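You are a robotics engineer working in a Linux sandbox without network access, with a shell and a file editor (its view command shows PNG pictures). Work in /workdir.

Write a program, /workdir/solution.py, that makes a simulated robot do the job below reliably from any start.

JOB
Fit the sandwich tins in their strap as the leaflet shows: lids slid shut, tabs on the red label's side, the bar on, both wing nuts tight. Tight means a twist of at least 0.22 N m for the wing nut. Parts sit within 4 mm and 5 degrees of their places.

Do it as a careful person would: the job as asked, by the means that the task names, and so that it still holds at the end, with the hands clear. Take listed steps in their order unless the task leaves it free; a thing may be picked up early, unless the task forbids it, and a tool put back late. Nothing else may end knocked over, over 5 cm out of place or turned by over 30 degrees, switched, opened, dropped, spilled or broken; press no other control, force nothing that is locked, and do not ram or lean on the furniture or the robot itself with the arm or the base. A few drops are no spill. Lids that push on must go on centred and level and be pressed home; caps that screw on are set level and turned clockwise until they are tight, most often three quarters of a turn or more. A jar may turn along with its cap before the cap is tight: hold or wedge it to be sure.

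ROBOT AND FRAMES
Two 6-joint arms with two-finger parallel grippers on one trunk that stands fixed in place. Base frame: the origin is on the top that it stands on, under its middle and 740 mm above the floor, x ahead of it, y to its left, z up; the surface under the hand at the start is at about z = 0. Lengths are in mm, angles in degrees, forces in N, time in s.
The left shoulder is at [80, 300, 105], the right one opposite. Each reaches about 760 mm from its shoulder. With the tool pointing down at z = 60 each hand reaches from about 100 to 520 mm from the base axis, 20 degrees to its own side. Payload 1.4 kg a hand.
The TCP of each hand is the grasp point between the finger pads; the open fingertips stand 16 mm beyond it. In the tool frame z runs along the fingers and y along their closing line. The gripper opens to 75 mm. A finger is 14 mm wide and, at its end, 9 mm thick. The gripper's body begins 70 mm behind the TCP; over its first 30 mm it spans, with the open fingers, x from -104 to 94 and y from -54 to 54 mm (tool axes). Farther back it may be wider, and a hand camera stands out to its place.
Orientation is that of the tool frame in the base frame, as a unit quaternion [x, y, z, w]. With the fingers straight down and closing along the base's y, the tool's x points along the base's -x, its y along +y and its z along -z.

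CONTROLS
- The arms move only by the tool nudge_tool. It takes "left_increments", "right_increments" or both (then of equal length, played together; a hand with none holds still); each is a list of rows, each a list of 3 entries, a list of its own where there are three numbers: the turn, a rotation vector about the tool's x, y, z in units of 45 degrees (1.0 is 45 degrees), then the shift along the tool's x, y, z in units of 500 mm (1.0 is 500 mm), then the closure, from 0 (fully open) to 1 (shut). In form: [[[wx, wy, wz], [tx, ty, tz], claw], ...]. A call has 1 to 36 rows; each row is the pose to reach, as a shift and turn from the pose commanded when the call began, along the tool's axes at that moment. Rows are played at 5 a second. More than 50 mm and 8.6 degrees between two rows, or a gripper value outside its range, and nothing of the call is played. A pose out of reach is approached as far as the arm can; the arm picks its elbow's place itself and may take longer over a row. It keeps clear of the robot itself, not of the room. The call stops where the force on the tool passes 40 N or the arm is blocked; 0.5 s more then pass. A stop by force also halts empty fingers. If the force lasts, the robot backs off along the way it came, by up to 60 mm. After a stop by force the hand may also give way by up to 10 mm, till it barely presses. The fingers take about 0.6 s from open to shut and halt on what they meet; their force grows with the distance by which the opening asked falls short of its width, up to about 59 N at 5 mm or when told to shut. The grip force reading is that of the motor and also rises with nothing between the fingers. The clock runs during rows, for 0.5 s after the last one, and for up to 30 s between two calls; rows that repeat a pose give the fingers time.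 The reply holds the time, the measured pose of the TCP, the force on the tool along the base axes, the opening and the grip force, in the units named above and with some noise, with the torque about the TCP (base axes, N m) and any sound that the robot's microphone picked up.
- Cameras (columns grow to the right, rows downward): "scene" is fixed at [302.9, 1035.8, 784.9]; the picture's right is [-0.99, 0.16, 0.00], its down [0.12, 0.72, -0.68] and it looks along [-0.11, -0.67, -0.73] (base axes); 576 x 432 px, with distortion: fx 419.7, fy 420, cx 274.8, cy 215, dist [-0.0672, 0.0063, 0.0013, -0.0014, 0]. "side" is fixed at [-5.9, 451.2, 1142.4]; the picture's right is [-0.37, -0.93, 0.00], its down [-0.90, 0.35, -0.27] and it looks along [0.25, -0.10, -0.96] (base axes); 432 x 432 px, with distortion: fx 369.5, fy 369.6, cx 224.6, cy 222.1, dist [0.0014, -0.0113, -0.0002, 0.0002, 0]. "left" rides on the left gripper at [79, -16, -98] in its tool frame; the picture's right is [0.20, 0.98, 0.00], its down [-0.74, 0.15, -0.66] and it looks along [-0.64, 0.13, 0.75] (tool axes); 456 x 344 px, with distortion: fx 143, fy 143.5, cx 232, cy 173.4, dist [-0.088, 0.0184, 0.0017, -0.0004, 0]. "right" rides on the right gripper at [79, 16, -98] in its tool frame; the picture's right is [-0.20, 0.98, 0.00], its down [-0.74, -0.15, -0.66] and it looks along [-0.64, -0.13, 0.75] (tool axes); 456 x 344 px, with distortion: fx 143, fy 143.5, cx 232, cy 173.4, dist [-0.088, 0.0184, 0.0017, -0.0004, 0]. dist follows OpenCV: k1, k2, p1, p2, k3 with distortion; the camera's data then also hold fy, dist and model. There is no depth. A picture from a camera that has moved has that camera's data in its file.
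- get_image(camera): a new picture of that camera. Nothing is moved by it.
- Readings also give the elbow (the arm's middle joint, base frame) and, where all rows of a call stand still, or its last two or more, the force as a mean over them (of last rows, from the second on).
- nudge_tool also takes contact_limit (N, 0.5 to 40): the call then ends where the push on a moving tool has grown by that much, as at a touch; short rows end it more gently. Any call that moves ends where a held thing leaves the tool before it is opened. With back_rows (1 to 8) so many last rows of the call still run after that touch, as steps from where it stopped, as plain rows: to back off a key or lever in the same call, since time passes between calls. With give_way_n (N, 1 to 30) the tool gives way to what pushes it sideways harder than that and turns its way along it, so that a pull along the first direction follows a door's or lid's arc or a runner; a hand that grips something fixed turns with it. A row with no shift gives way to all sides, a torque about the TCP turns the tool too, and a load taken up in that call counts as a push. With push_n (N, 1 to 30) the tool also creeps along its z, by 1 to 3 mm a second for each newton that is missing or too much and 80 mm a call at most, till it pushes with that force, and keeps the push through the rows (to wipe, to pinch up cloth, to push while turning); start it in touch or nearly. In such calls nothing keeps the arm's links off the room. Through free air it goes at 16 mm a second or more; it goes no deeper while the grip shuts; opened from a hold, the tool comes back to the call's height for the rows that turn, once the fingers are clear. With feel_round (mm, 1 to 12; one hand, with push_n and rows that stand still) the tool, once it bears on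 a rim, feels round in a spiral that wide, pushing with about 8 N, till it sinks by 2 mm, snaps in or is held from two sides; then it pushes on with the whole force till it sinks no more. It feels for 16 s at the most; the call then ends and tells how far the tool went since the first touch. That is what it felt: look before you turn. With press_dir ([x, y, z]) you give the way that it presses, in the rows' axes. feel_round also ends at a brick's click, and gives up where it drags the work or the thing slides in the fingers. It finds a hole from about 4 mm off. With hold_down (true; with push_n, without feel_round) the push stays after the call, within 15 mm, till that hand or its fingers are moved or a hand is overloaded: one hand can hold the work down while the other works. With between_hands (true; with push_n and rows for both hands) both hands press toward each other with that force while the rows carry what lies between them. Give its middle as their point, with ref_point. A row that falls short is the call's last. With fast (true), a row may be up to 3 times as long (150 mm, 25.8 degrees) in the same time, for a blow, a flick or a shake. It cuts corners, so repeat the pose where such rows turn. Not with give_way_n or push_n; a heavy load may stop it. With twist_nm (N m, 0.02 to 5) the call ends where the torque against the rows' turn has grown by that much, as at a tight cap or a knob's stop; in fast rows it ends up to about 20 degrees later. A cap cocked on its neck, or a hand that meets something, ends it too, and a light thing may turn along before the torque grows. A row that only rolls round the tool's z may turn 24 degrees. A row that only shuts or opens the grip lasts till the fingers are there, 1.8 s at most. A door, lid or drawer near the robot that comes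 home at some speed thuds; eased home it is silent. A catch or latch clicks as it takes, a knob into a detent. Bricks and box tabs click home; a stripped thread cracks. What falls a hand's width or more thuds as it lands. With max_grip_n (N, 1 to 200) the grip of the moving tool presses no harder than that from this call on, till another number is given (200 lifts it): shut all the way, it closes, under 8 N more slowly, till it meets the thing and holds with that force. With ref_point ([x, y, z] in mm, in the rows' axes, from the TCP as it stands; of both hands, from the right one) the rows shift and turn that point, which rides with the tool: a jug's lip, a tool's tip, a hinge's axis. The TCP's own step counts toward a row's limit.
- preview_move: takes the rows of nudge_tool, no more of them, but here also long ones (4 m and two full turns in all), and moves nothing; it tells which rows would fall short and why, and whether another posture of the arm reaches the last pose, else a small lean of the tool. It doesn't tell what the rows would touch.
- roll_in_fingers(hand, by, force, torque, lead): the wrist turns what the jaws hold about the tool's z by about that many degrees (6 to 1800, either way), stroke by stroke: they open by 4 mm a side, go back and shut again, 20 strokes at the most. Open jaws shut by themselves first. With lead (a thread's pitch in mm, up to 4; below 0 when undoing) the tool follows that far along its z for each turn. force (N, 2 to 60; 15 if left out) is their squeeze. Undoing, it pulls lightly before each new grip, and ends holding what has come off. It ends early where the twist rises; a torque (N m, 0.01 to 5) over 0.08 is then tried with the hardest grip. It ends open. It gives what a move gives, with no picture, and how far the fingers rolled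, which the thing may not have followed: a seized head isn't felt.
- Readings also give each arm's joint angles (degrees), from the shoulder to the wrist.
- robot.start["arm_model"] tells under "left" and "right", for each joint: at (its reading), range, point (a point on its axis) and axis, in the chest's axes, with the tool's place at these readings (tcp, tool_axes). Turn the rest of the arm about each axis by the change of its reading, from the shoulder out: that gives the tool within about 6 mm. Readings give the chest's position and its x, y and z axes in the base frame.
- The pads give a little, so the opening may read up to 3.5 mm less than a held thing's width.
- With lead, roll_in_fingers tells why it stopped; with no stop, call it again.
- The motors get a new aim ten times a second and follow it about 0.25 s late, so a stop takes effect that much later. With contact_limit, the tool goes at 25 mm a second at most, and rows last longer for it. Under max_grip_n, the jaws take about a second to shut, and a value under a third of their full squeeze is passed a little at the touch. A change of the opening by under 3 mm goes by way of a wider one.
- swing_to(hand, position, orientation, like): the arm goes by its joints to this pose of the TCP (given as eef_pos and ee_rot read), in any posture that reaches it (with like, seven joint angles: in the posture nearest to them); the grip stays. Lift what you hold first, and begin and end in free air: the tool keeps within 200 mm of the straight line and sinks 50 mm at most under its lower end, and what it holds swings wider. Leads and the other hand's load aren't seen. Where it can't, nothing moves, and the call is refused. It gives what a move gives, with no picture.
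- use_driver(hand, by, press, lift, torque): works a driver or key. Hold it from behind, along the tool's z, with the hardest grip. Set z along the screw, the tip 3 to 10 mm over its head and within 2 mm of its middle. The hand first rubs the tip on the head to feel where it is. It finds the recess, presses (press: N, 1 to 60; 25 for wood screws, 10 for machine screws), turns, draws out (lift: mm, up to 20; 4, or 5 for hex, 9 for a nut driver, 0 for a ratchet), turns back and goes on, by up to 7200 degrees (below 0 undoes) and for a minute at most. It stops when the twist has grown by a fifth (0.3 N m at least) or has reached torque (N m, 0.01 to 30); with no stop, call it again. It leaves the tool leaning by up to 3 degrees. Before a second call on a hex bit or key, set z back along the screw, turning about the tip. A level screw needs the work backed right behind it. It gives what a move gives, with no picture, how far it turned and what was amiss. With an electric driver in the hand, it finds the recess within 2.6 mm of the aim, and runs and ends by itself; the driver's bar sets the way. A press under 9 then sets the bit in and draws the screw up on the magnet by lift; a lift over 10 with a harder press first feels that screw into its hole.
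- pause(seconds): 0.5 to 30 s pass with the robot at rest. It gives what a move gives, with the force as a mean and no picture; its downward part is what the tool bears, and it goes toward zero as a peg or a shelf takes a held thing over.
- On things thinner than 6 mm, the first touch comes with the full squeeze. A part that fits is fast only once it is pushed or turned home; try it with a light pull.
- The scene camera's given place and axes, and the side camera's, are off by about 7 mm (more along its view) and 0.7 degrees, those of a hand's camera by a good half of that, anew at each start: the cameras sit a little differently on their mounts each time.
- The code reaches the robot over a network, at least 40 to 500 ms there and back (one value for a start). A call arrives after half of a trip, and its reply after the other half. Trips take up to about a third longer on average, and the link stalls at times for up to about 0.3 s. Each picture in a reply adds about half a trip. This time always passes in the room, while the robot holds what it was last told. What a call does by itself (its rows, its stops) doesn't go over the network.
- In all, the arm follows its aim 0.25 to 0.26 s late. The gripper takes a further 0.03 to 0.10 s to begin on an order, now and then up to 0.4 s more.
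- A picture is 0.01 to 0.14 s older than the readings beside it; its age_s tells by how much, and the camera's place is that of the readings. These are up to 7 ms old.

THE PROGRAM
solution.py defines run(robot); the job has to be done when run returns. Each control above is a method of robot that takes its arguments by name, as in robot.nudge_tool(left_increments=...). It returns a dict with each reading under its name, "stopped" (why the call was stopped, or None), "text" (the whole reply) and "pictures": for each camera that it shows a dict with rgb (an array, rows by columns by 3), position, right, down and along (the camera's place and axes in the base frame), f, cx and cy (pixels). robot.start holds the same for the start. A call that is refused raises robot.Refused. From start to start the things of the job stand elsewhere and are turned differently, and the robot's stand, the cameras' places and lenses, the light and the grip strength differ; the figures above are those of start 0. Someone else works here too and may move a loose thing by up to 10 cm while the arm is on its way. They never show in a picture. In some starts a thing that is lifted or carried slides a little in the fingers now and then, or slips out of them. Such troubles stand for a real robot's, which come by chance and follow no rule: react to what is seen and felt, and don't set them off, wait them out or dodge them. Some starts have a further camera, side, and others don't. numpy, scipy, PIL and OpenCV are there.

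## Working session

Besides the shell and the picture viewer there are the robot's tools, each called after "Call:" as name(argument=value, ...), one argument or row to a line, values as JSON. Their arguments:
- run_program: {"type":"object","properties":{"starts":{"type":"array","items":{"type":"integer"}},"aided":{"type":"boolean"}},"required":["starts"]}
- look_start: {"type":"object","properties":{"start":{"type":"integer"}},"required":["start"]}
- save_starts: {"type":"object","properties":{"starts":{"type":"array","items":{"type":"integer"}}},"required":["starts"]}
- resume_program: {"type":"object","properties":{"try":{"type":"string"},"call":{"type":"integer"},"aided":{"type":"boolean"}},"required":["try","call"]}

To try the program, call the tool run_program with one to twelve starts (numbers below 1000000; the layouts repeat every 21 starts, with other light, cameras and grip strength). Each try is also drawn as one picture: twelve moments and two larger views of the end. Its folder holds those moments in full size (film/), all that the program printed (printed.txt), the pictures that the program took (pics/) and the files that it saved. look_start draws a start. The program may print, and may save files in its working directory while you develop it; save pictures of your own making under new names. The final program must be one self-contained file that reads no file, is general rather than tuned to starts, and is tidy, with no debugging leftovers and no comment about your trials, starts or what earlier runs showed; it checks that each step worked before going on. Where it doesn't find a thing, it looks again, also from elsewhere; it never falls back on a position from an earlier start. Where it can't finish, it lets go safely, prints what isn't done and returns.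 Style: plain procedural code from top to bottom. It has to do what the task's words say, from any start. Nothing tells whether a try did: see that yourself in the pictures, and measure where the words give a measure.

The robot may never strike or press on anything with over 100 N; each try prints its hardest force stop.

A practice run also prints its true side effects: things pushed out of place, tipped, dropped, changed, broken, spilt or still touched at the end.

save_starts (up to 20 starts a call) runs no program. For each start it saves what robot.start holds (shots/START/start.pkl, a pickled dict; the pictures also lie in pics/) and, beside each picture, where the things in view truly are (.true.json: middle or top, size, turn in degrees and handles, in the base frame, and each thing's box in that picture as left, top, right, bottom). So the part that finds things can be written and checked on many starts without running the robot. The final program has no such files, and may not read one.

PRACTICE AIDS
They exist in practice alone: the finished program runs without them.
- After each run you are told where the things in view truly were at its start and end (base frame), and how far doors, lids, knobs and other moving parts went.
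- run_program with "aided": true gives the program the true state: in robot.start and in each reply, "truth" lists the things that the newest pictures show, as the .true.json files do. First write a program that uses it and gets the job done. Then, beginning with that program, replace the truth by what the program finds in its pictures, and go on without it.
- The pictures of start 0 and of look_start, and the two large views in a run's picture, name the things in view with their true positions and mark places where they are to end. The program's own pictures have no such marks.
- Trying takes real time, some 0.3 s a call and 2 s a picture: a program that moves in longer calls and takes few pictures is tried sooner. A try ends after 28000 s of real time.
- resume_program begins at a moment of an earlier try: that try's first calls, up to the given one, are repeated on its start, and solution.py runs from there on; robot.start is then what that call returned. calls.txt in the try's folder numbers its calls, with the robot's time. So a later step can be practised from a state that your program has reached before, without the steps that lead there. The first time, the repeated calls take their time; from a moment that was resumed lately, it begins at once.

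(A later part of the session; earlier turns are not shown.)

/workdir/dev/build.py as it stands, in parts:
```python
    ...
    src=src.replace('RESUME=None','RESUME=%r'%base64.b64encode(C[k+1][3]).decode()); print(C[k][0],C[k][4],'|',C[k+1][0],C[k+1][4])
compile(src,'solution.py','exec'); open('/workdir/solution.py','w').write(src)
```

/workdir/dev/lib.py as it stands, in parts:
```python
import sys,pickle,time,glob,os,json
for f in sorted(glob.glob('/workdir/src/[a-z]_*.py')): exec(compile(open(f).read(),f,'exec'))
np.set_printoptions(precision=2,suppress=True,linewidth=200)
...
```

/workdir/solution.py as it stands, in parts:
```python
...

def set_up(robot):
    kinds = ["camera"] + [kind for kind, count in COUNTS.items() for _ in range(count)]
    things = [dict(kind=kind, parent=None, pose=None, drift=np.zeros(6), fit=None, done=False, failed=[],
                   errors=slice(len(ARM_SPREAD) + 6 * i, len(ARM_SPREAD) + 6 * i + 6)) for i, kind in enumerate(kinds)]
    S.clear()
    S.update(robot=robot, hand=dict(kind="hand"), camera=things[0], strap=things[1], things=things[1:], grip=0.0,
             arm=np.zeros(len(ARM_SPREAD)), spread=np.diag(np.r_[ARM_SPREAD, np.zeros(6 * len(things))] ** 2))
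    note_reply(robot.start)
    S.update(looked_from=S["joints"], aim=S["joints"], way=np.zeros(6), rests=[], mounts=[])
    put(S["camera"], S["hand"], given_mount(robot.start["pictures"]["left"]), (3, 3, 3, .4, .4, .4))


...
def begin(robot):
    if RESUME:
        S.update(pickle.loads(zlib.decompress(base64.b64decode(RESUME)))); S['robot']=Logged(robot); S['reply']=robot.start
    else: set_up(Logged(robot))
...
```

```bash
cd /workdir; cat src/e_move.py src/h_run.py; cat dev/wrap.py dev/y4.py
```

```text
# ---------------------------------------------------------------- moving

ROW_LENGTH, ROW_TURN = 35.0, 7.0
ELBOW_STEP = 1.5, 3.8  # degrees a row when straight and when bent; any faster, and the forearm lags its readings
FRICTION = np.array([.08, .14, .1, .22, .19, .27])  # degrees by which each joint trails its aim
TOUCH = 6.0  # N
STRIDE, OVER_TABLE, OVER_THINGS = 20.0, 16.0, 10.0  # of a load that is carried


class Trouble(Exception):
    """The job cannot go on."""


def rows_from(origin, poses, grip):
    rows, rotation = [], np.zeros(3)
    for pose in poses:
        step = step_between(origin, pose)
        angle = np.linalg.norm(step[3:])
        rotation = step[3:] * (1 - 360 / angle if angle > 90 and step[3:] @ rotation < 0 else 1)
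        rows.append([list(rotation / 45), list(step[:3] / 500), grip])
    return rows


def send(start, poses, hand="left", **options):
    """Play the rows that lead from the start through these poses. Gives why they stopped, or None."""
    for first in range(0, len(poses), 36):
        rows = rows_from(poses[first - 1] if first else start, poses[first:first + 36], S["grip"] * (hand == "left"))
        note_reply(S["robot"].nudge_tool(**{hand + "_increments": rows}, **options))
        if S["reply"]["stopped"]:
            break
    return S["reply"]["stopped"]


def paced(aims):
    """Poses for these joint angles, with others between them where the step would be too big for a row."""
    poses = []
    for a, b in zip([S["aim"]] + aims, aims):
        distance, angle = gap_between(links(a)[3], links(b)[3])
        elbow = abs(b[2] - a[2]) / np.interp(min(a[2], b[2]), (26, 45), ELBOW_STEP)
        count = int(max(distance / (ROW_LENGTH + 5), angle / (ROW_TURN + .6), elbow)) + 1
        poses += [links(joints)[3] for joints in np.linspace(a, b, count + 1)[1:]]
    return poses


def follow(poses, in_touch=False, **options):
    """Lead the tool truly through these poses, allowing for the joints' friction. Gives why it stopped, or None.
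    What the tool falls short by is made up for in the next move, unless it is in touch."""
    aims, goal = [], S["joints"]
    for pose in [between for a, b in zip([here()] + poses, poses) for between in straight(a, b)]:
        before, goal = goal, joints_for(pose)
        S["way"] = np.clip(S["way"] + (goal - before) / .12, -1, 1)
        aims.append(goal + FRICTION * S["way"])
    stopped = send(links(S["aim"])[3], paced(aims), **options)
    miss = S["joints"] - goal
    S["aim"] = aims[-1] + (miss if stopped else 0 if in_touch else miss - np.clip(miss / 2, -FRICTION, FRICTION))
    return stopped


def here():
    return place_of(S["hand"])


def straight(start, end, length=ROW_LENGTH):
    """Poses along a straight line, without the first."""
    step = step_between(start, end)
    distance, angle = gap_between(start, end)
    count = int(max(distance / length, angle / ROW_TURN) - 1e-6) + 1
    return [start @ twist(step * k / count) for k in range(1, count + 1)]


def swing(start, end, length=ROW_LENGTH):
    """Poses that the tool passes when all joints turn evenly, without the first."""
    first, last = joints_for(start), joints_for(end)
    count = int(np.abs(last - first).max() / ROW_TURN) + 1
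    while True:
        poses = [tool_at(joints) for joints in np.linspace(first, last, count + 1)]
        steps = np.max([gap_between(a, b) for a, b in zip(poses, poses[1:])], axis=0)
        excess = (steps / (length, ROW_TURN)).max()
        if excess <= 1:
            return poses[1:]
        count = int(count * excess) + 1


def move(goal, **options):
    return follow(straight(here(), goal, 12), **options)


def ease(goal, force=TOUCH):
    """Move slowly in a straight line. Tells whether the tool got there without a touch."""
    return not follow(straight(here(), goal, 4), contact_limit=force)


def press(goal, force):
    """Move slowly toward a pose that may lie beyond what the tool can get to."""
    follow(straight(here(), goal, 4), in_touch=True, contact_limit=force)


def set_opening(width, **options):
    S["grip"] = float(np.clip(1 - width / FULL_OPENING, 0, 1))
    send(np.eye(4), [np.eye(4)] * 4, **options)


def above(pose, height):
    """A pose higher up: straight above where the arm reaches it, else lifted at the shoulder."""
    joints = joints_for(pose)
    reach = np.linalg.norm(pose[:2, 3] - FOOT[:2, 3])
    for share in np.linspace(0, 1, 6):
        lifted = tool_at(joints - (0, np.degrees(share * height / reach), 0, 0, 0, 0))
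        lifted = shift(z=(1 - share) * height) @ lifted
        if joint_room(lifted) >= min(joint_room(pose), 4) - .5:
            break
    return lifted


def overlook(azimuth, reach=230, roll=0):
    """A pose well above everything on the table."""
    return FOOT @ turn(Z, azimuth) @ shift(reach, 0, 172) @ pointing(0, 5) @ turn(Z, roll)


def drawn_in(pose):
    """A high pose near the shoulder, with the arm turned and the wrist rolled as at this pose."""
    joints = joints_for(pose)
    return tool_at(np.r_[joints[0], joints_for(overlook(0, 260))[1:5], joints[5]])


def meets_robot(tool):
    """Whether the robot, which keeps clear of itself, would stop short of a pose close to it."""
    if min(np.linalg.norm(tool[:2, 3] - FOOT[:2, 3]), np.linalg.norm(tool[:2, 3])) > 225:
        return False
    high = np.linspace(joints_for(drawn_in(here())), joints_for(drawn_in(tool)), 4)
    poses = [links(joints)[3] for joints in (*high, joints_for(above(tool, 35)), joints_for(tool))]
    text = S["robot"].preview_move(left_increments=rows_from(links(S["aim"])[3], poses, S["grip"]))["text"]
    say('preview', text[:100])
    return "would meet" in text


def travel(goal):
    """Go to a pose in free air by the lowest route that keeps well clear of everything."""
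    start, boxes = here(), obstacles()
    load = next((carry(t["pose"], body_points(t["kind"])) for t in known() if is_held(t)), None)
    ends = [(pose[:3, 3], .7 * clearance(pose, S["width"], boxes, load)) for pose in (start, goal)]
    routes = [[start, goal]] + [[start, above(start, h), above(goal, h), goal] for h in (25, 55, 90)]
    for h in (30, 70):
        routes.append([start, above(start, h), drawn_in(start), drawn_in(goal), above(goal, h), goal])
    best = -np.inf
    for route in routes:
        spare = min(clearance(pose, S["width"], boxes, load)
                    - min(25, *(gap + .2 * np.linalg.norm(pose[:3, 3] - end) for end, gap in ends))
                    for a, b in zip(route, route[1:]) for pose in swing(a, b, 14))
        if spare > best:
            best, chosen = spare, route
        if best >= 0:
            break
    if best < 0: say('ROUTE', best, [g for _, g in ends])
    legs = [swing(a, b) for a, b in zip(chosen, chosen[1:])]
    if follow([pose for leg in legs for pose in leg + leg[-1:]]):
        move(above(here(), 40))


def cell_of(points):
    x0, x1, y0, y1 = WORK_AREA
    return np.int32((np.clip(points[:, :2], (x0, y0), (x1 - 1, y1 - 1)) - (x0, y0)) / CELL)


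def skyline(boxes):
    """How high the hand and its load have to stay over each cell of the work area."""
    heights = np.full(cells(WORK_AREA)[0].shape, OVER_TABLE, np.float32)
    for pose, limits in boxes:
        corners, layer = carry(pose, box(*limits)), np.zeros_like(heights)
        cv2.fillConvexPoly(layer, cv2.convexHull(cell_of(corners))[..., ::-1].copy(), corners[:, 2].max() + OVER_THINGS)
        heights = np.maximum(heights, layer)
    return cv2.dilate(heights, cv2.getStructuringElement(cv2.MORPH_ELLIPSE, (9, 9)))


def low_path(start, goal, boxes, load):
    """Poses a stride apart that keep a load low and, where they can, over bare table. None if there is no way."""
    tall = [(pose, limits) for pose, limits in boxes if limits[5] > 100]
    heights = skyline([(pose, limits) for pose, limits in boxes if limits[5] <= 100])
    span = goal[:2, 3] - start[:2, 3]
    count = int(np.linalg.norm(span) / STRIDE) + 1
    strides = np.array([span / count, span[::-1] * (-1, 1) * STRIDE / np.linalg.norm(span)])
    turns = [tool_at(joints)[:3, :3] for joints in np.linspace(joints_for(start), joints_for(goal), 41)]
    points = np.vstack([load, finger_points(S["width"]), HAND_BALLS[:, :3]])
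    radii = np.r_[np.zeros(len(points) - len(HAND_BALLS)), HAND_BALLS[:, 3]]
    least_room = min(3, joint_room(start), joint_room(goal)) - 1
    least_gap = min(14, *(clearance(pose, S["width"], tall, load) for pose in (start, goal))) - 4
    queue, paths = [(0.0, 0, 0, ())], {(): []}
    while queue:
        cost, i, j, previous = heappop(queue)
        if (i, j) in paths or not (-6 < i < count + 6 and abs(j) < 10):
            continue
        share = np.hypot(i, j) / (np.hypot(i, j) + np.hypot(count - i, j))
        pose = frame(np.r_[start[:2, 3] + (i, j) @ strides, 0], turns[round(40 * share)])
        placed = carry(pose, points)
        under = heights[tuple(cell_of(placed).T)]
        pose[2, 3] = (under + radii - placed[:, 2]).max()
        fall = pose[2, 3] + placed[:len(load), 2].min()
        paths[i, j] = paths[previous] + [pose]
        if joint_room(pose) > least_room and clearance(pose, S["width"], tall, load) > least_gap:
            if (i, j) == (count, 0):
                return paths[i, j]
            risk = (fall / OVER_TABLE) ** 2 + 4 * np.mean(under[:len(load)] > OVER_TABLE)
            for di, dj in product((-1, 0, 1), repeat=2):
                heappush(queue, (cost + np.hypot(di, dj) * risk, i + di, j + dj, (i, j)))
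    return None


def carry_low(thing, goal):
    """Take the held thing to a pose of the tool by a way on which a fall would do little harm."""
    start, boxes, load = here(), obstacles(), carry(thing["pose"], body_points(thing["kind"]))
    path = np.linalg.norm((goal - start)[:2, 3]) > 2 * STRIDE and low_path(start, goal, boxes, load)
    if not path:
        say('NO LOW PATH', np.linalg.norm((goal - start)[:2, 3]))
        return travel(goal)
    route = [above(start, max(path[0][2, 3], path[1][2, 3], start[2, 3]) - start[2, 3])]
    for three in zip(path, path[1:], path[2:]):
        places = np.array(three)[:, :3, 3]
        route.append(frame(np.r_[places[:, :2].mean(0), places[:, 2].max()], three[1][:3, :3]))
    route += [above(goal, max(path[-1][2, 3], path[-2][2, 3], goal[2, 3]) - goal[2, 3]), goal]
    gaps = [clearance(pose, S["width"], boxes, load) for a, b in zip(route, route[1:]) for pose in straight(a, b, 14)]
    say('carry', thing['kind'], len(path), round(min(gaps)), [round(carry(p, load)[:, 2].min()) for p in route[::2]])
    if min(gaps) < min(9, gaps[0], gaps[-1]) - 2:
        travel(goal)
    elif follow(route):
        move(above(here(), 40))


def park_right_arm():
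    start = read_pose(S["reply"], "right")
    send(start, straight(start, shift(60, -300, 190) @ turn(Z, -15) @ shift(230) @ pointing(0, 10)), hand="right")


# ---------------------------------------------------------------- the job

def next_thing(kind):
    """The loose thing to fit next: the nut on the side of the first stud, else the nearest that can be gripped."""
    loose = [t for t in known(kind) if not t["done"]]
    if kind == "nut":
        return min(loose, key=lambda nut: off_by(nut, place_of(S["strap"]))[Y])
    return min(loose, key=lambda t: (not ranked_grips(t, place_of(t), obstacles(without=t)), from_shoulder(t)))


def complete(step, kind, place):
    """Fit a loose thing of this kind at a place. After two failed attempts it is taken anew."""
    thing = next_thing(kind)
    for attempt in range(6):
        if step(thing, place):
            thing["done"] = True
            return
        say('AGAIN', kind)
        if is_held(thing) and (attempt % 2 or is_empty()):
            put_aside(thing)
        elif root(thing) is S["strap"] and is_astray(thing):
            take_as_loose(thing)
    raise Trouble("could not fit a " + kind)


def withdraw():
    """Set down what is still in the hand and move it clear."""
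    for thing in filter(is_held, known()):
        with suppress(Trouble, S["robot"].Refused):
            put_aside(thing)
    with suppress(S["robot"].Refused):
        move(above(here(), 30))
        travel(overlook(10))


def run(robot):
    begin(robot)
    try:
        park_right_arm()
        travel(SURVEY[0])
        calibrate_camera()
        search_table()
        S["rests"] = [place_of(bar) for bar in known("bar")]
        for pocket in POCKETS:
            complete(seat_tin, "tin", pocket)
        for tin in sorted(known("tin"), key=lambda tin: tin["pose"][1, 3]):
            complete(slide_lid, "lid", tin)
        complete(lay_bar, "bar", S["strap"])
        for stud in STUDS:
            complete(fit_nut, "nut", stud)
    except (Trouble, robot.Refused) as trouble:
        left = [t["kind"] for t in S["things"] if not t["done"] and t["kind"] in GRIPS]
        print(f"Stopped: {trouble}. Not fitted: {', '.join(left)}.")
    withdraw()

# ---- development only
import pickle, time, base64, zlib, traceback, sys
CALLS=[]; LOG=open('log.txt','w')
np.set_printoptions(precision=1,suppress=True,linewidth=200)
def slim(r):
    r=dict(r); r['pictures']={c:{k:v for k,v in p.items() if k!='rgb'} for c,p in r.get('pictures',{}).items()}; r.pop('arm_model',None); return r
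class Logged:
    def __init__(s,robot): s.r=robot; s.start=robot.start; s.Refused=robot.Refused; CALLS.append(('start',{},slim(robot.start),None,''))
    def __getattr__(s,name):
        def call(**kw):
            state=snapshot(); where='>'.join(f.name for f in traceback.extract_stack()[:-1] if f.name in globals() and f.name not in('run','send','follow','take_picture'))
            r=getattr(s.r,name)(**kw)
            if name=='preview_move': return r
            CALLS.append((name,kw,slim(r),state,where))
            if name!='get_image':
                notes=[l for l in r['text'].split('\n') if l and not l.startswith(('clock','left_','right_','chest','left joints','right joints','truth','stops so far'))]
                if notes or r['stopped']: say('  !','>'.join(where.split('>')[-2:]),*[n[:14] if 'as much as was asked' in n else n[:200] for n in notes])
            return r
        return call
def snapshot():
    return zlib.compress(pickle.dumps({k:v for k,v in S.items() if k not in('robot','reply')}),1)
def dump(): CALLS.append(('end',{},{},snapshot(),'')); pickle.dump(CALLS,open('log.pkl','wb')); LOG.close()
def say(*a,quiet=False): quiet or print('#%d'%(len(CALLS)-1),*[round(x,2) if isinstance(x,float) else x for x in a],file=LOG,flush=True)
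RESUME=None
def begin(robot):
    if RESUME:
        S.update(pickle.loads(zlib.decompress(base64.b64decode(RESUME)))); S['robot']=Logged(robot); S['reply']=robot.start
    else: set_up(Logged(robot))
job=run
def run(robot):
    try: job(robot)
    finally: dump()
```

```bash
cd /workdir; cat src/f_handle.py
```

```text
# ---------------------------------------------------------------- looking

SURVEY = ([overlook(azimuth) for azimuth in (-55, -20, 15, 50, 85)]
          + [overlook(azimuth, 270, 90) for azimuth in (90, 55, 20, -10, -40)])
SECOND_SURVEY = ([overlook(azimuth, 290, -90) for azimuth in (-70, -35, 0, 35, 70)]
                 + [overlook(azimuth, 280) for azimuth in (65, 30, 0, -35, -70)])


def calibrate_camera():
    """The fingers show how the camera sits on the hand. Along its view it can be far off."""
    pictures, results = [], []
    for width in (30, FULL_OPENING):
        set_opening(width)
        pictures.append(take_picture())
    for along in (0, -8, 8, -16, 16):
        S["camera"]["pose"] = given_mount(pictures[-1]) @ shift(z=along)
        for _ in range(2):
            put(S["camera"], S["hand"], S["camera"]["pose"], (3, 3, 7, .4, .4, .4))
            share = sum(fit_shapes(picture, [S["hand"]])[0] or 0 for picture in pictures)
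        results.append((share, remember()))
    recall(max(results, key=lambda result: result[0])[1])


def pictures_from(poses):
    travel(poses[0])
    pictures = [take_picture()]
    for pose in poses[1:]:
        follow(swing(here(), pose))
        pictures.append(take_picture())
    return pictures


def missing(kind=None):
    return [t for t in S["things"] if t["pose"] is None and kind in (None, t["kind"])]


def search_table():
    """Look over the whole table, from a second set of places if need be, for all that is missing."""
    pictures = []
    for poses in (SURVEY, SECOND_SURVEY):
        pictures += pictures_from(poses)
        if missing("strap"):
            find_strap(pictures)
        for kind in list(COUNTS)[1:]:
            if missing(kind) and not missing("strap"):
                find(missing(kind), pictures)
        if not missing():
            break
    else:
        raise Trouble("could not find: " + ", ".join(t["kind"] for t in missing()))
    for picture in pictures:
        match(picture)
    x, y = cells(WORK_AREA)
    S["table"] = np.any([colour_layer(pictures, "wood", 0, WORK_AREA) > .5]
                        + [covered(t["kind"], place_of(t), x, y, 45) for t in known(*SHAPES)], axis=0)


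def find_nearby(thing, picture):
    """Find a loose thing on the table at or near its last place, and tell whether it shows clearly.
    If it does not, that place is kept."""
    memory, was, kind = remember(), place_of(thing), thing["kind"]
    if (kind == "nut" or is_upright(thing)) and fit_on_table(thing, picture, was) and shows_clearly(thing, picture):
        return True
    recall(memory)
    find([thing], [picture], around(was, dict(strap=360, bar=360, nut=140).get(kind, 170)))
    say('REFIND', thing['kind'], None if thing['pose'] is None else (step_between(was, thing['pose']), round(thing['fit'], 2)))
    if thing["pose"] is not None and shows_clearly(thing, picture):
        points = carry(inverse(place_of(S["camera"])) @ place_of(thing), body_points(kind))
        if in_picture(picture, points).mean() > .7:
            return True
    recall(memory)
    return False


def look():
    """Take a picture and bring all poses up to date with it, also those of things that were moved."""
    picture = take_picture()
    match(picture)
    for thing in known("strap", "tin", "lid", "bar"):
        if thing["parent"] is None and is_astray(thing):
            find_nearby(thing, picture)
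    return picture


def look_around(thing):
    """Find a loose thing, however it lies, from three places above where it was, else from all over the table."""
    azimuth, reach = np.clip(azimuth_of(place_of(thing)), -45, 90), np.clip(from_shoulder(thing) - 130, 230, 290)
    pictures = pictures_from([overlook(azimuth + aside, reach) for aside in (-22, 22, 0)])
    if not (find_nearby(thing, pictures[-1]) if thing is S["strap"] else find_fallen(thing, pictures)):
        thing["pose"] = None
        search_table()


def locate(thing):
    """Make sure where a loose thing is: from here if it shows, else from elsewhere."""
    picture = look()
    if not (fits(thing) and thing["kind"] != "nut" or find_nearby(thing, picture)):
        look_around(thing)


def fell_on_studs(thing):
    """Look whether the bar or a nut, let go right over its place, has come to sit there."""
    seats = dict(bar=[shift(z=POST_TOP) @ turn(Z, angle) for angle in (0, 180)],
                 nut=[shift(0, y, THREAD_START) @ turn(Z, angle) for y in STUDS for angle in range(0, 180, 20)])
    was, memory = inverse(place_of(S["strap"])) @ place_of(thing), remember()
    near = [seat for seat in seats.get(thing["kind"], []) if np.linalg.norm((seat - was)[:2, 3]) < 25]
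    if near:
        best_fit(thing, take_picture(), S["strap"], near, (1, 1, 1, .5, .5, 8 * (thing["kind"] == "nut")), CREEP)
        say('ON STUDS?', thing['kind'], thing['fit'], step_between(np.eye(4), thing['pose']))
        if share_found(thing) > CLEAR_FIT[thing["kind"]]:
            return True
    recall(memory)
    return False


# ---------------------------------------------------------------- picking and putting down

HOVER = dict(tin=42, lid=35, bar=30, nut=35)  # how far above its grip the hand stops to look
SQUEEZE = dict(tin=40, lid=55, bar=55, nut=65)  # N
# How far a thing can be off, in the tool's axes, once the fingers have shut on it and after a slip.
IN_HAND = dict(tin=(1, .3, 1, .4, 1, .5), lid=(1, .3, 1, .4, 1, .5), bar=(.7, .3, .7, .4, .3, .3),
               nut=(.8, .3, .6, 1, 1.5, 3))
SLIPPED = dict(tin=(4, .4, 4, .5, 5, .5), lid=(4, .4, 3, .5, 5, .5), bar=(3, .3, 2, .4, 3, .3),
               nut=(2, .3, 2, 1, 4, 3))
SLIPS = [shift(x, 0, z) @ turn(Y, angle) for x, z, angle in product((0, -8, 8), (0, 6), (0, -15, 15, -30, 30))]


def from_shoulder(thing):
    return np.linalg.norm(place_of(thing)[:2, 3] - FOOT[:2, 3])


def is_slanted(pose):
    return not is_toppled(pose) and pose[Z, Z] < .99


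def backed(pose, hold, distance):
    """The tool's pose at a distance above its grip on a thing at this pose; from a slanted one, along its own z."""
    return pose @ shift(z=distance) @ hold["pose"] if is_slanted(pose) else above(pose @ hold["pose"], distance)


def ranked_grips(thing, pose, boxes, stations=None, count=1):
    """The best few grips, with their costs, for taking a thing from this pose. Given stations, a function
    from the tool's pose on the thing to its later poses, only final grips that also serve there."""
    boxes_with_it = boxes + [(pose, limits) for limits in BOXES[thing["kind"]]]
    ranked = []
    for hold in sorted(grips_for(thing["kind"], pose), key=lambda hold: hold["cost"]):
        if len(ranked) >= count and hold["cost"] >= ranked[count - 1][0]:
            break
        if hold["final"] or not stations:
            cost = hold["cost"] + 15 * sum(hold is failed for failed in thing["failed"])
            cost += awkwardness([pose @ hold["pose"]], hold["opening"], boxes_with_it)
            if is_slanted(pose) and cost < np.inf:
                cost += awkwardness([backed(pose, hold, HOVER[thing["kind"]])], hold["opening"], boxes_with_it)
            later = stations(hold["held"]) if stations else []
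            if later and cost < np.inf:
                cost += awkwardness(later, hold["width"] + 6, boxes)
            if cost < np.inf and not any(map(meets_robot, [pose @ hold["pose"]] + later[:2])):
                ranked = sorted(ranked + [(cost, hold)], key=lambda entry: entry[0])
    return ranked[:count]


def free_spots(thing, boxes):
    """Poses within easy reach at which a thing can lie on the table, well clear of all else."""
    x, y = cells(WORK_AREA)
    points = body_points(thing["kind"])
    for reach, azimuth, yaw in product((250, 300, 350, 400, 440), range(-80, 91, 10), (0, -45, 45, 90)):
        spot = FOOT @ turn(Z, azimuth) @ shift(reach) @ turn(Z, yaw)
        if (distances(carry(spot, points), boxes).min() > 22
                and S["table"][covered(thing["kind"], spot, x, y, 30)].mean() > .97):
            yield spot


def plan_pick(thing, stations):
    """The grip to take a thing with, if there is one, and a spot to set it down first, if that is needed."""
    pose, boxes = place_of(thing), obstacles(without=thing)
    plans = [(cost, hold, None) for cost, hold in ranked_grips(thing, pose, boxes, stations)]
    if thing["kind"] != "bar" and not (plans and plans[0][0] < 45):
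        grips = ranked_grips(thing, pose, boxes, count=4)
        for spot, (cost, hold) in product(free_spots(thing, boxes), grips):
            rest = spot @ hold["rest"]
            cost += 25 + np.linalg.norm(spot[:2, 3] - pose[:2, 3]) / 40
            cost += awkwardness([rest @ hold["held"]], hold["opening"] + 4, boxes)
            if cost < min([plan[0] for plan in plans], default=np.inf):
                again = ranked_grips(thing, rest, boxes) if is_toppled(rest) else ranked_grips(thing, spot, boxes, stations)
                plans += [(cost + later, hold, rest) for later, _ in again]
    if not plans:
        return None, None
    say('plan', thing['kind'], round(from_shoulder(thing)), [(round(c), h['width'], round(h['cost']), s is not None) for c, h, s in [min(plans, key=lambda plan: plan[0])]])
    return min(plans, key=lambda plan: plan[0])[1:]


def close_on(thing, hold):
    """Shut the fingers. Tells whether they stopped at the width of the grip; the thing then goes with the hand."""
    set_opening(0, max_grip_n=SQUEEZE[thing["kind"]])
    S["hold"] = hold
    if abs(S["width"] - hold["width"] + 1) > min(3.5, .7 * hold["width"]):
        say('BAD WIDTH', thing['kind'], S['width'], hold['width'])
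        if is_empty():
            thing["fit"] = 0.0
        set_opening(hold["opening"])
        return False
    off, spread = step_between(place_of(thing) @ hold["pose"], here()), np.array(IN_HAND[thing["kind"]])
    put(thing, S["hand"], inverse(hold["held"] @ twist(off * (1, 0, 1, 0, 1, 0))), spread, .3 * spread)
    return True


def is_empty():
    return S["width"] < .4 * S["hold"]["width"]


def see_held(thing):
    """Look. Tells whether the thing is still in the hand. A slip is believed if it fits clearly better."""
    picture, small = look(), thing["kind"] == "nut"
    if is_empty():
        say('LOST', thing['kind'], S['width'])
        return False
    steady, share, was = remember(), share_found(thing), thing["pose"]
    guesses = [was] if small or fits(thing) else [slip @ was for slip in SLIPS]
    slipped = best_fit(thing, picture, S["hand"], guesses, SLIPPED[thing["kind"]], thing["drift"])
    if share_found(thing) > share + .035 or not fits(thing): say('SLIP?', thing['kind'], share, share_found(thing), step_between(inverse(was), inverse(thing['pose'])))
    if not slipped or share_found(thing) < share + (.1 if small else .05):
        recall(steady)
    return not is_astray(thing)


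def let_go(thing, parent=None, height=0.0):
    """Open the fingers. The thing is then taken to lie flat at this height on its new parent."""
    pose = inverse(place_of(parent)) @ place_of(thing)
    set_opening(S["hold"]["opening"] - 3)
    spread = 2 * ON_TABLE + (0 if parent is None else np.array([0, 0, .5, .5, .5, 0]))
    put(thing, parent, shift(*pose[:2, 3], height) @ turn(Z, heading(pose)), spread, CREEP)


def off_by(thing, pose):
    """By how much a thing is off a pose: three shifts and three turns, in the axes of that pose."""
    return step_between(pose, place_of(thing))


def tool_for(thing, pose):
    """The pose of the tool that gives the held thing this pose."""
    return pose @ inverse(thing["pose"])


def set_down(thing, spot):
    """Lay the held thing on the table at a spot, draw back and see where it is."""
    if not is_empty():
        carry_low(thing, above(tool_for(thing, spot), OVER_TABLE))
        if see_held(thing):
            move(above(tool_for(thing, spot), 12))
    if not is_empty():
        press(shift(z=-3) @ tool_for(thing, spot), 7)
    let_go(thing, None, REST_TOP * (thing["kind"] == "bar"))
    move(above(here(), HOVER[thing["kind"]]))
    if not fell_on_studs(thing):
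        locate(thing)


def put_aside(thing):
    """Set the held thing down at the nearest free spot; the bar goes back on its rest."""
    boxes, pose = obstacles(), place_of(thing)
    spots = S["rests"][-1:] if thing["kind"] == "bar" else [spot @ S["hold"]["rest"] for spot in free_spots(thing, boxes)]
    set_down(thing, min(spots, key=lambda spot: awkwardness([tool_for(thing, spot)], S["hold"]["opening"], boxes)
                        + gap_between(spot, pose)[0] / 40))


def grasp(thing, hold):
    """Shut the fingers on a thing. Tells whether they hold it; if not, it has been located anew."""
    kind, planned = thing["kind"], place_of(thing)
    set_opening(hold["opening"])
    travel(backed(planned, hold, HOVER[kind]))
    locate(thing)
    if kind != "lid" and gap_between(planned, place_of(thing))[1] > 160:
        put(thing, None, thing["pose"] @ turn(Z, 180), ON_TABLE, CREEP)
    distance, angle = gap_between(planned, place_of(thing))
    if distance > 10 or angle > 10 or gap_between(here(), planned @ hold["pose"])[0] > HOVER[kind] + 20:
        say('replan', kind, distance, angle)
        return False
    move(backed(place_of(thing), hold, HOVER[kind] - 8))
    planned = place_of(thing)
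    for height in (HOVER[kind] - 18, 6, 0, 0, 0, 0):
        free = ease(backed(place_of(thing), hold, height))
        look()
        gone = is_astray(thing) or gap_between(planned, place_of(thing))[0] > 10
        miss = (here() - place_of(thing) @ hold["pose"])[:3, 3] * (1, 1, 1.5 if free else .8)
        if gone or np.linalg.norm(miss) < 2.2 and not height:
            break
    say('grip', kind, step_between(place_of(thing) @ hold["pose"], here()), thing['fit'], S['reply']['left_wrist_force'])
    if np.linalg.norm(miss) < 4 and not gone and close_on(thing, hold):
        return True
    thing["failed"].append(hold)
    move(backed(planned, hold, HOVER[kind]))
    locate(thing)
    return False


def pick(thing, hold):
    """Take a loose thing and lift it. Tells whether it is in the hand; if not, it has been located anew."""
    if not grasp(thing, hold):
        return False
    spot = place_of(thing)
    if thing["kind"] != "nut":
        spot = shift(*spot[:2, 3], REST_TOP * (thing["kind"] == "bar")) @ turn(Z, heading(spot))
    say(before := thing["pose"], quiet=True)
    move(above(here(), OVER_TABLE + 3))
    if see_held(thing):
        say('held', S['width'], step_between(inverse(before), inverse(thing['pose'])), thing['fit'])
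        return True
    thing["failed"].append(hold)
    set_down(thing, spot)
    return False


def fetch(thing, stations):
    """Get a thing into the hand with a grip that serves at the stations."""
    for _ in range(12):
        hold, spot = plan_pick(thing, stations)
        if hold is None:
            say('NO PLAN', thing['kind'], step_between(np.eye(4), place_of(thing)))
            look_around(thing)
        elif pick(thing, hold):
            if spot is None:
                return
            set_down(thing, spot)
    raise Trouble("could not pick up a " + thing["kind"])


def bring(thing, stations):
    """Carry a thing to just above the first of the stations. Tells whether it arrived, held fit for all of them."""
    if not is_held(thing):
        fetch(thing, stations)
    for _ in range(3):
        carry_low(thing, above(stations(inverse(thing["pose"]))[0], 4))
        if not see_held(thing):
            break
        if not fits(S["strap"]):
            locate(S["strap"])
        poses = stations(inverse(thing["pose"]))
        if awkwardness(poses, S["width"], obstacles()) == np.inf:
            say('UNFIT HOLD', thing['kind'], min(map(joint_room, poses)))
            break
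        if gap_between(here(), above(poses[0], 4))[0] < 15:
            move(poses[0])
            return True
    put_aside(thing)
    return False


def home_in(thing, goal, tolerance):
    """Look and correct until the held thing has the pose that the function gives. Tells whether it is still held."""
    for _ in range(4):
        if not see_held(thing):
            return False
        distance, angle = gap_between(place_of(thing), goal())
        if max(distance, angle) < tolerance:
            break
        ease(tool_for(thing, goal()))
    return True


def lower(thing, goal):
    """Press the held thing down to the pose that the function gives. Tells whether it got down there."""
    for _ in range(2):
        press(shift(z=-2) @ tool_for(thing, goal()), 7)
        doubt(S["strap"], .5 * ON_TABLE)
        held, off = see_held(thing), off_by(thing, goal())
        say('lower', thing['kind'], off, thing['fit'], S['reply']['left_wrist_force'])
        if not held or off[Z] < 2.5 or np.abs(np.delete(off, Z)).max() > 2:
            break
    return held and off[Z] < 2.5


def rub(thing, goal, radius):
    """Move the held thing in a spiral about a goal, pressing lightly on what it rests on, so that it can drop in."""
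    centre = shift(z=off_by(thing, goal)[Z] - 2) @ tool_for(thing, goal)
    angles = np.arange(30, 750, 30)
    spiral = [shift(*turn(Z, angle)[:2, 0] * radius * min(angle / 360, 1)) @ centre for angle in angles]
    follow(spiral + [centre], in_touch=True, contact_limit=14)
```

```bash
cd /workdir; cat src/g_steps.py
```

```text
# ---------------------------------------------------------------- the steps of the leaflet

LID_TRAVEL = 93.0  # from where only the lid's front edge lies on the tin
BAR_LIMITS = 3.5, 4, 2, 1, 3, 1.5
PITCH = 1.0
TIGHT, TWIST_AIM = .28, .33  # N m; both leave a margin over what the job asks, for the noise of the reading


def on(parent, x=0.0, y=0.0, z=0.0):
    return place_of(parent) @ shift(x, y, z)


def sits_at(thing, pose, limits):
    return not is_astray(thing) and (np.abs(off_by(thing, pose)) < limits).all()


def leave(thing, parent, height):
    """Let go of a thing on its parent, draw back and look at it."""
    let_go(thing, parent, height)
    doubt(S["strap"], ON_TABLE)
    move(above(here(), HOVER[thing["kind"]]))
    look()
    say('left', thing['kind'], step_between(np.eye(4), thing['pose']), thing['fit'])


def take_as_loose(thing):
    """A thing did not stay where it was fitted: find out where it is."""
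    put(thing, None, place_of(thing) @ shift(z=-place_of(thing)[2, 3]), 7 * ON_TABLE, CREEP)
    locate(thing)


def seat_tin(tin, pocket):
    def seat(height=0.0):
        return on(S["strap"], 0, pocket, TIN_SEAT + height)

    if not bring(tin, lambda held: [seat(height) @ held for height in (30, 0)]):
        return False
    if not (home_in(tin, lambda: seat(25), 1) and lower(tin, seat) and sits_at(tin, seat(), (4, 4, 3, 4, 4, 4))):
        move(above(here(), 30))
        return False
    leave(tin, S["strap"], TIN_SEAT)
    return sits_at(tin, seat(), (3.5, 3.5, 2, 3, 3, 4))


def lid_track(tin, back, height=0.0):
    return on(tin, -back, 0, LID_SEAT + height)


def slide(lid, tin, back, height, force, slack):
    """Slide the held lid along its track. Tells whether it is then in line, and within the slack of that place."""
    press(tool_for(lid, lid_track(tin, back, height)), force)
    doubt(tin, ON_TABLE)
    doubt(S["strap"], 1.5 * ON_TABLE)
    held = see_held(lid)
    say('lid', off_by(lid, lid_track(tin, 0)), lid['fit'], tin['fit'], S['reply']['left_wrist_force'])
    return held and sits_at(lid, lid_track(tin, max(back, 0)), (slack, 2.5, 4, 3, 7, 4))


def start_lid(lid, tin):
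    """Press the lid's front edge on the tin's rim and slide its rails under the lips. Tells whether they went in."""
    places = (LID_TRAVEL, 12), (LID_TRAVEL, 0), (0, 0)
    if not bring(lid, lambda held: [lid_track(tin, *place) @ held for place in places]):
        return False
    if not home_in(lid, lambda: lid_track(tin, LID_TRAVEL, 5), .9):
        return False
    return slide(lid, tin, LID_TRAVEL, -2.2, 10, 5) and slide(lid, tin, 68, -2.2, 8, 13)


def slide_lid(lid, tin):
    started = grasp(lid, S["hold"]) if lid["parent"] is tin else start_lid(lid, tin) and slide(lid, tin, 45, -1, 8, 25)
    if started and slide(lid, tin, 8, -1, 8, 25):
        for force, gap in ((6, .8), (8, 1.5), (10, 2.5)):
            if slide(lid, tin, -7, -1, force, 20) and off_by(lid, lid_track(tin, 0))[X] > -gap:
                leave(lid, tin, LID_SEAT)
                return sits_at(lid, lid_track(tin, 0), (3.5, 3, 2, 3, 3, 4))
    if is_held(lid):
        press(tool_for(lid, lid_track(tin, LID_TRAVEL + 3, off_by(lid, lid_track(tin, 0))[Z])), 15)
        move(above(here(), 15))
    return False


def gauge_bar(bar):
    """Look at the ends of the bar, which the hand camera cannot see once the bar is held."""
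    set_opening(FULL_OPENING)
    for end in STUDS:
        if abs(off_by(bar, place_of(S["strap"]))[3 + Z]) > 90:
            put(bar, bar["parent"], bar["pose"] @ turn(Z, 180), 2 * ON_TABLE, CREEP)
        views = [on(bar, -45, end, 95) @ pointing(0, tilt) for tilt in (10, 20, 30, 40, 50)]
        views = [view for view in views if awkwardness([view], FULL_OPENING, obstacles()) < 5]
        if views:
            travel(views[0])
            locate(bar)
            say('gauge', off_by(bar, place_of(S["strap"])), bar['fit'])
    if bar["parent"] is None:
        S["rests"].append(place_of(bar))


def lay_bar(bar, strap):
    def level(height):
        return on(strap, 0, 0, height)

    if not is_held(bar):
        gauge_bar(bar)
        if sits_at(bar, level(POST_TOP), BAR_LIMITS):
            put(bar, strap, shift(z=POST_TOP), ON_TABLE, CREEP)
            return True
    if not bring(bar, lambda held: [level(height) @ held for height in (STUD_TOP + 10, POST_TOP)]):
        return False
    if not home_in(bar, lambda: level(STUD_TOP + 4), .6):
        return False
    for radius in (0, 4, 7):
        if radius:
            rub(bar, level(POST_TOP), radius)
        if lower(bar, lambda: level(POST_TOP)):
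            break
    if not sits_at(bar, level(POST_TOP), (4, 7, 2.5, 1.5, 4, 1.5)):
        move(tool_for(bar, level(STUD_TOP + 20)))
        return False
    bar["pose"] = inverse(here()) @ level(POST_TOP)
    leave(bar, strap, POST_TOP)
    return sits_at(bar, level(POST_TOP), BAR_LIMITS)


def over_stud(stud, height, roll, held):
    """The tool's pose when it holds a nut at this height on a stud, rolled so far from the arm's plane."""
    foot = on(S["strap"], y=stud)
    return shift(*foot[:2, 3], height) @ turn(Z, azimuth_of(foot) + roll - heading(held @ turn(Z, 90)) + 90) @ held


def roll_at(stud, tool):
    return (heading(tool @ turn(Z, 90)) - heading(over_stud(stud, 0, 0, tool) @ turn(Z, 90)) + 180) % 360 - 180


def leave_on_stud(nut, stud):
    """Open the fingers clear of the wings. The nut stays on its stud."""
    pose = inverse(place_of(S["strap"])) @ place_of(nut)
    set_opening(50)
    height = np.clip(pose[2, 3], NUT_SEAT, THREAD_START)
    put(nut, S["strap"], shift(0, stud, height) @ turn(Z, heading(pose)), (.5, .5, 1, 1, 1, 6), (.1, .1, .3, .1, .1, 1))
    doubt(S["strap"], .5 * ON_TABLE)


def start_nut(nut, stud):
    """Put a nut on its stud and lower it to the thread."""
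    def centred(height):
        return over_stud(stud, height, 0, inverse(nut["pose"])) @ nut["pose"]

    if not bring(nut, lambda held: [over_stud(stud, height, 0, held) for height in (STUD_TOP + 10, THREAD_START)]):
        return False
    if (home_in(nut, lambda: centred(STUD_TOP + 3), .7) and lower(nut, lambda: centred(THREAD_START))
            and sits_at(nut, centred(THREAD_START), (3.5, 3.5, 3, 8, 8, 180))):
        leave_on_stud(nut, stud)
        return True
    move(tool_for(nut, centred(STUD_TOP + 10)))
    return False


def plan_strokes(nut, stud):
    """How far the wrist can roll to either side at a stud, and the grips to use. Quarter turns take two grips."""
    boxes = obstacles(without=nut)
    for limit, tilt in [(90, 0), (90, 10), (45, 10), (45, 20), (45, 30), (45, 40)]:
        held = across_wings(tilt)["held"]
        poses = [over_stud(stud, height, roll, held)
                 for height in (NUT_SEAT, THREAD_START) for roll in np.linspace(-limit - 8, limit + 8, 7)]
        if awkwardness(poses, 50, boxes) < 10:
            say('strokes', limit, tilt)
            return limit, both_ways([across_wings(tilt)] + [across_hub(tilt)] * (limit < 90))
    raise Trouble("no room to turn a nut")


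def arc(stud, held, height, start, end, step):
    """Tool poses about a stud from one roll to another, sinking with the thread when they turn clockwise."""
    rolls = np.linspace(start, end, int(abs(end - start) / step) + 2)[1:]
    return [over_stud(stud, height - PITCH * max(start - roll, 0) / 360, roll, held) for roll in rolls]


def regrip_nut(nut, stud, limit, grips):
    """Wind the open hand back and shut it on the nut. Tells whether it holds the nut."""
    rolls = [roll_at(stud, place_of(nut) @ hold["pose"]) for hold in grips]
    roll, hold = max((entry for entry in zip(rolls, grips) if entry[0] < limit + 8), key=lambda entry: entry[0])
    follow(arc(stud, hold["held"], place_of(nut)[2, 3] + 1, roll_at(stud, here()), roll, 6))
    picture = look()
    if not fits(nut):
        best_fit(nut, picture, S["strap"], [nut["pose"] @ turn(Z, angle) for angle in range(-60, 100, 20)],
                 (.5, .5, 2, 1, 1, 10), nut["drift"])
    roll = roll_at(stud, place_of(nut) @ hold["pose"])
    say('regrip', hold['width'], roll, step_between(np.eye(4), nut['pose']), nut['fit'])
    if abs(roll) > limit + 15:
        return False
    move(over_stud(stud, place_of(nut)[2, 3], roll, hold["held"]))
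    return close_on(nut, hold)


def wring_nut(stud, limit, friction):
    """Turn the held nut on in small steps until it is tight or the grip begins to give. Gives the most twist read."""
    axis, tool, twists = shift(*on(S["strap"], y=stud)[:2, 3]), here(), [0.0]
    for angle in np.arange(4, min(roll_at(stud, tool) + limit + 10, 29), 3):
        follow([axis @ turn(Z, -angle) @ inverse(axis) @ tool] * 4, in_touch=True)
        twists.append(S["reply"]["left_wrist_torque"][Z] - friction)
        if not max(twists) - .07 < twists[-1] < TWIST_AIM:
            break
    say('wring', roll_at(stud, tool), S['reply']['left_grasp_force'], np.array(twists) * 100)
    return max(twists)


def tighten_nut(nut, stud):
    """Turn a nut stroke by stroke until it resists, then wring it. Tells whether it is tight and down on the bar."""
    limit, grips = plan_strokes(nut, stud)
    running, tight = [], False
    for _ in range(int(12 * 180 / limit)):
        if tight or not any(regrip_nut(nut, stud, limit, grips) for _ in range(3)):
            break
        stroke = arc(stud, S["hold"]["held"], place_of(nut)[2, 3] - .8, roll_at(stud, here()), -limit, 6)
        if follow(stroke, twist_nm=.2):
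            tight = wring_nut(stud, limit, np.median(running or [.1])) > TIGHT
        else:
            running.append(S["reply"]["left_wrist_torque"][Z])
        leave_on_stud(nut, stud)
    move(above(here(), HOVER["nut"]))
    look()
    say('tight', tight, len(running), step_between(np.eye(4), nut['pose']), nut['fit'])
    return tight and place_of(nut)[2, 3] < NUT_SEAT + 3


def fit_nut(nut, stud):
    if nut["parent"] is not S["strap"] and not start_nut(nut, stud):
        return False
    return tighten_nut(nut, stud)
```

```bash
cd /workdir; cat > dev/final.py <<'E'
import glob,re,ast,sys
src=''.join(open(f).read() for f in sorted(glob.glob('/workdir/src/[a-z]_*.py')))
src=''.join(l for l in src.splitlines(True) if not re.search(r'\bsay\(',l)).replace('    begin(robot)\n','    set_up(robot)\n')
ast.parse(src); open(sys.argv[1] if len(sys.argv)>1 else '/workdir/solution.py','w').write(src)
print(len(src.splitlines()),'lines; long:',[i+1 for i,l in enumerate(src.splitlines()) if len(l)>120])
E
python dev/final.py; python -m pyflakes solution.py 2>&1 | head; cat dev/L.sh dev/sum.sh dev/show.py dev/t43.py dev/t32.py dev/calls.py dev/xlib.py | head -120
```

```text
1903 lines; long: [332, 498, 868, 922, 971, 1009, 1443, 1516]
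python3.13: No module named pyflakes
awk -v a=$2 -v b=$3 '{n=substr($1,2)+0} n>=a&&n<=b' /workdir/runs/$1/log.txt | grep -v "preview\|^#[0-9]*   ! [a-z_>]*$" | sed 's/np.float64//g; s/array//; s/left hand out of reach, approached as far as the arm can/SHORT/; s/; the commanded.*//' | cut -c1-${4:-150}
cd /workdir/runs; for r in $1; do echo "== $r"; grep -E "AGAIN|LOST|REFIND|FALLEN|NO PLAN|UNFIT|BAD|ROUTE -[0-9]{2}|heard|left the tool|passed its|STUDS|replan|blocked" $r/log.txt | grep -v preview | sed 's/np.float64//g; s/array//; s/stopped in row//; s/; the commanded.*//' | cut -c1-125 | head -${2:-14}; done
from lib import *
import zlib
def restore(C,k):
    S.clear(); S.update(pickle.loads(zlib.decompress(C[k][3])))
def shot(C,run,k,sc=1,over=True,crop=None):
    while C[k][0]!="get_image": k-=1
    restore(C,k); p=picture_at(C,run,k); restore(C,k+1)
    fit=' '.join('%s%d'%(t['kind'][0],t['fit']*100) for t in known() if t['fit'] and (is_held(t) or t['fit']<.6))
    return draw(p,None if over else [],sc,'%d %s %s'%(k,C[k][4].split('>')[-2:][0],fit),crop)
if __name__=='__main__':
    run=sys.argv[1]; C=load(run); sc=int(sys.argv[2][0]); over='n' not in sys.argv[2]
    ks=[]
    for a in sys.argv[3:]:
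        if '-' in a: lo,hi=map(int,a.split('-')); ks+=[k for k in range(lo,min(hi+1,len(C))) if C[k][0]=='get_image']
        else: ks.append(int(a))
    mont([shot(C,run,k,sc,over) for k in ks],min(len(ks),{1:3,2:2}.get(sc,1)))
from show import *
run=sys.argv[1]; C=load(run)
for k in map(int,sys.argv[2:]):
    restore(C,k); boxes=[(place_of(t),l) for t in known('tin') for l in BOXES[t['kind']]]
    o=last if C[k][4]==C[k-1][4] and len(C[k-1][1]['left_increments'])==36 else links(S['aim'])[3]; rows=C[k][1]['left_increments']; out=[]
    for i,r in enumerate(rows):
        last=o@twist(np.r_[np.array(r[1])*500,np.array(r[0])*45]); j=solve_joints(last); T=tool_at(j); wr=links(solve_joints(T))[2]
        d=[distances(carry(T,finger_points(S['width'])),boxes)]+[distances(carry(p,b[:,:3]),boxes)-b[:,3] for p,b in ((T,HAND_BALLS),(wr,WRIST_BALLS))]
        n=int(np.argmin([x.min() for x in d]))
        if d[n].min()<30: out.append('%d:%s%s=%.0f@%s'%(i,'FHW'[n],HAND_BALLS[d[1].argmin(),:3] if n==1 else '',d[n].min(),T[:3,3].round()))
    print(k,*out)
from show import *
for run in sys.argv[1:]:
    C=load(run); last=None; out=[]
    for k,c in enumerate(C[:-1]):
        if c[0]=='get_image' and k>30:
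            restore(C,k+1); st=S['strap']
            if st['pose'] is None or not st['fit']: continue
            p=place_of(st)
            if last is not None:
                d=step_between(last,p)
                if np.abs(d[:2]).max()>4 or abs(d[5])>1.5: out.append('%d %s %s'%(k,c[4].split('>')[2:4],np.round(d[[0,1,5]])))
            last=p
    print(run,*out,sep='\n   ')
from show import *
run=sys.argv[1]; C=load(run); lo,hi=int(sys.argv[2]),int(sys.argv[3])
for k in range(lo,min(hi+1,len(C)-1)):
    n,kw,r,st,wh=C[k]; wh='>'.join(wh.split('>')[-3:])
    if n=='get_image':
        restore(C,k+1); print(k,'PIC',wh,' '.join('%s%d'%(t['kind'][0],t['fit']*100) for t in known() if t['fit'] is not None))
    else:
        print(k,wh,len(kw.get('left_increments',[])),{a:b for a,b in kw.items() if 'incre' not in a} or '',r['left_eef_pos'],'F',r['left_wrist_force'],'Tz',r['left_wrist_torque'][2],'w',r['left_grip_width'],(r['stopped'] or '')[:60])
import numpy as np, pickle, cv2, time
from scipy.spatial.transform import Rotation as Rot, Slerp
DOWN=np.diag([-1.,1,-1])
G={}
LOG=[]
def rz(a): return Rot.from_euler('z',a,degrees=True).as_matrix()
def ry(a): return Rot.from_euler('y',a,degrees=True).as_matrix()
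def rx(a): return Rot.from_euler('x',a,degrees=True).as_matrix()
def ori(yaw,tilt=0,roll=0): return rz(yaw)@ry(-tilt)@DOWN@rz(roll)
def pose(h,r=None):
    r=r or G['r']; return np.array(r[h+'_eef_pos'],float),Rot.from_quat(r[h+'_ee_rot']).as_matrix()
def init(robot):
    G['robot']=robot; G['r']=robot.start
    for h in('left','right'): G[h]=list(pose(h))+[0.0]
    keep('start',robot.start)
def keep(tag,r):
    LOG.append((tag,dict(r),{h:[np.copy(x) for x in G[h]] for h in('left','right')}))
def dump():
    pickle.dump(LOG,open('log.pkl','wb'))
def move(h,p=None,R=None,grip=None,step=25,ang=6,hold=0,tag='move',**kw):
    p0,R0,g0=G[h]
    p=p0 if p is None else np.array(p,float); R=R0 if R is None else R; g=g0 if grip is None else grip
    rv=Rot.from_matrix(R0.T@R).as_rotvec(); d=R0.T@(p-p0)
    n=int(max(1,np.ceil(np.linalg.norm(d)/step),np.ceil(np.degrees(np.linalg.norm(rv))/ang)))
    if n+hold>36:
        move(h,(p0+p)/2,R0@Rot.from_rotvec(rv/2).as_matrix(),grip,step,ang,0,tag,**kw)
        return move(h,p,R,grip,step,ang,hold,tag,**kw)
    rows=[[list(np.degrees(rv)*k/n/45),list(d*k/n/500),float(g)] for k in list(range(1,n+1))+[n]*hold]
    r=G['robot'].nudge_tool(**{h+'_increments':rows},**kw)
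    G['r']=r; G[h]=[p,R,g]
    pm,Rm=pose(h)
    print(tag,h,'cmd',p.round(1),'err',(pm-p).round(1),np.degrees(Rot.from_matrix(Rm@R.T).as_rotvec()).round(1),'F',r[h+'_wrist_force'],'T',r[h+'_wrist_torque'],'w',r[h+'_grip_width'],r[h+'_grasp_force'],'t',r['clock'],'stop',r['stopped'],list(r['pictures']))
    keep(tag,r)
    return r
def snap(c,tag='pic'):
    r=G['robot'].get_image(camera=c)
    keep(tag,r); return r
LIM=np.array([[-148,173],[-88,118],[2,175],[-88,88],[2,178],[-118,118]],float)
def ik(h,p,R):
    """joint angles as read (6) or None"""
    s=1 if h=='left' else -1
    W=np.asarray(p,float)-166.3*R[:,2]-44.0*R[:,0]-np.array([60,300*s,105.])
    az=np.degrees(np.arctan2(W[1],W[0])); Q=rz(-az)@R
    z=Q[:,2]; side=np.degrees(np.arcsin(np.clip(z[1],-1,1))); pitch=np.degrees(np.arctan2(z[0],z[2]))%360
    r=np.hypot(W[0],W[1])-20-74.0*np.sin(np.radians(pitch)); hgt=W[2]-74.0*np.cos(np.radians(pitch))
    a,b=264.,252.25; d=np.hypot(r,hgt)
    if d>a+b: return None
    e=np.degrees(np.arccos(np.clip((d*d-a*a-b*b)/(2*a*b),-1,1)))
    q2=np.degrees(np.arctan2(r,hgt))-np.degrees(np.arctan2(b*np.sin(np.radians(e)),a+b*np.cos(np.radians(e))))
    q4=e+13.76; q5=pitch-q2-q4
    Z=(ry(pitch)@rx(-side)).T@Q
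    roll=np.degrees(np.arctan2(Z[1,0],Z[0,0]))
    return np.array([-s*az,q2,q4,q5,90+s*side,-s*roll])
def margin(h,p,R):
    q=ik(h,p,R)
    if q is None: return -99
    return min(np.min(np.minimum(q-LIM[:,0],LIM[:,1]-q)),q[2]-14)
def sync(h):
    G[h][0],G[h][1]=pose(h)
def touch(h,depth,lim=4):
    p=G[h][0]
    r=move(h,p-[0,0,depth],step=2,contact_limit=lim,tag='touch'); print(r['text'].split('\n')[0], r['stopped'])
    if r['stopped']: sync(h)
    return r
def fk(h,q):
    s=1 if h=='left' else -1
    A=rz(-s*q[0]); p=np.array([60,300*s,105.])+A@[20,0,0]
    p=p+A@ry(q[1])@[0,0,264.]+A@ry(q[1]+q[2]-13.76)@[0,0,252.25]
    B=A@ry(q[1]+q[2]+q[3]); p=p+B@[0,0,74.]
    R=B@rx(-s*(q[4]-90))@rz(-s*q[5])
```

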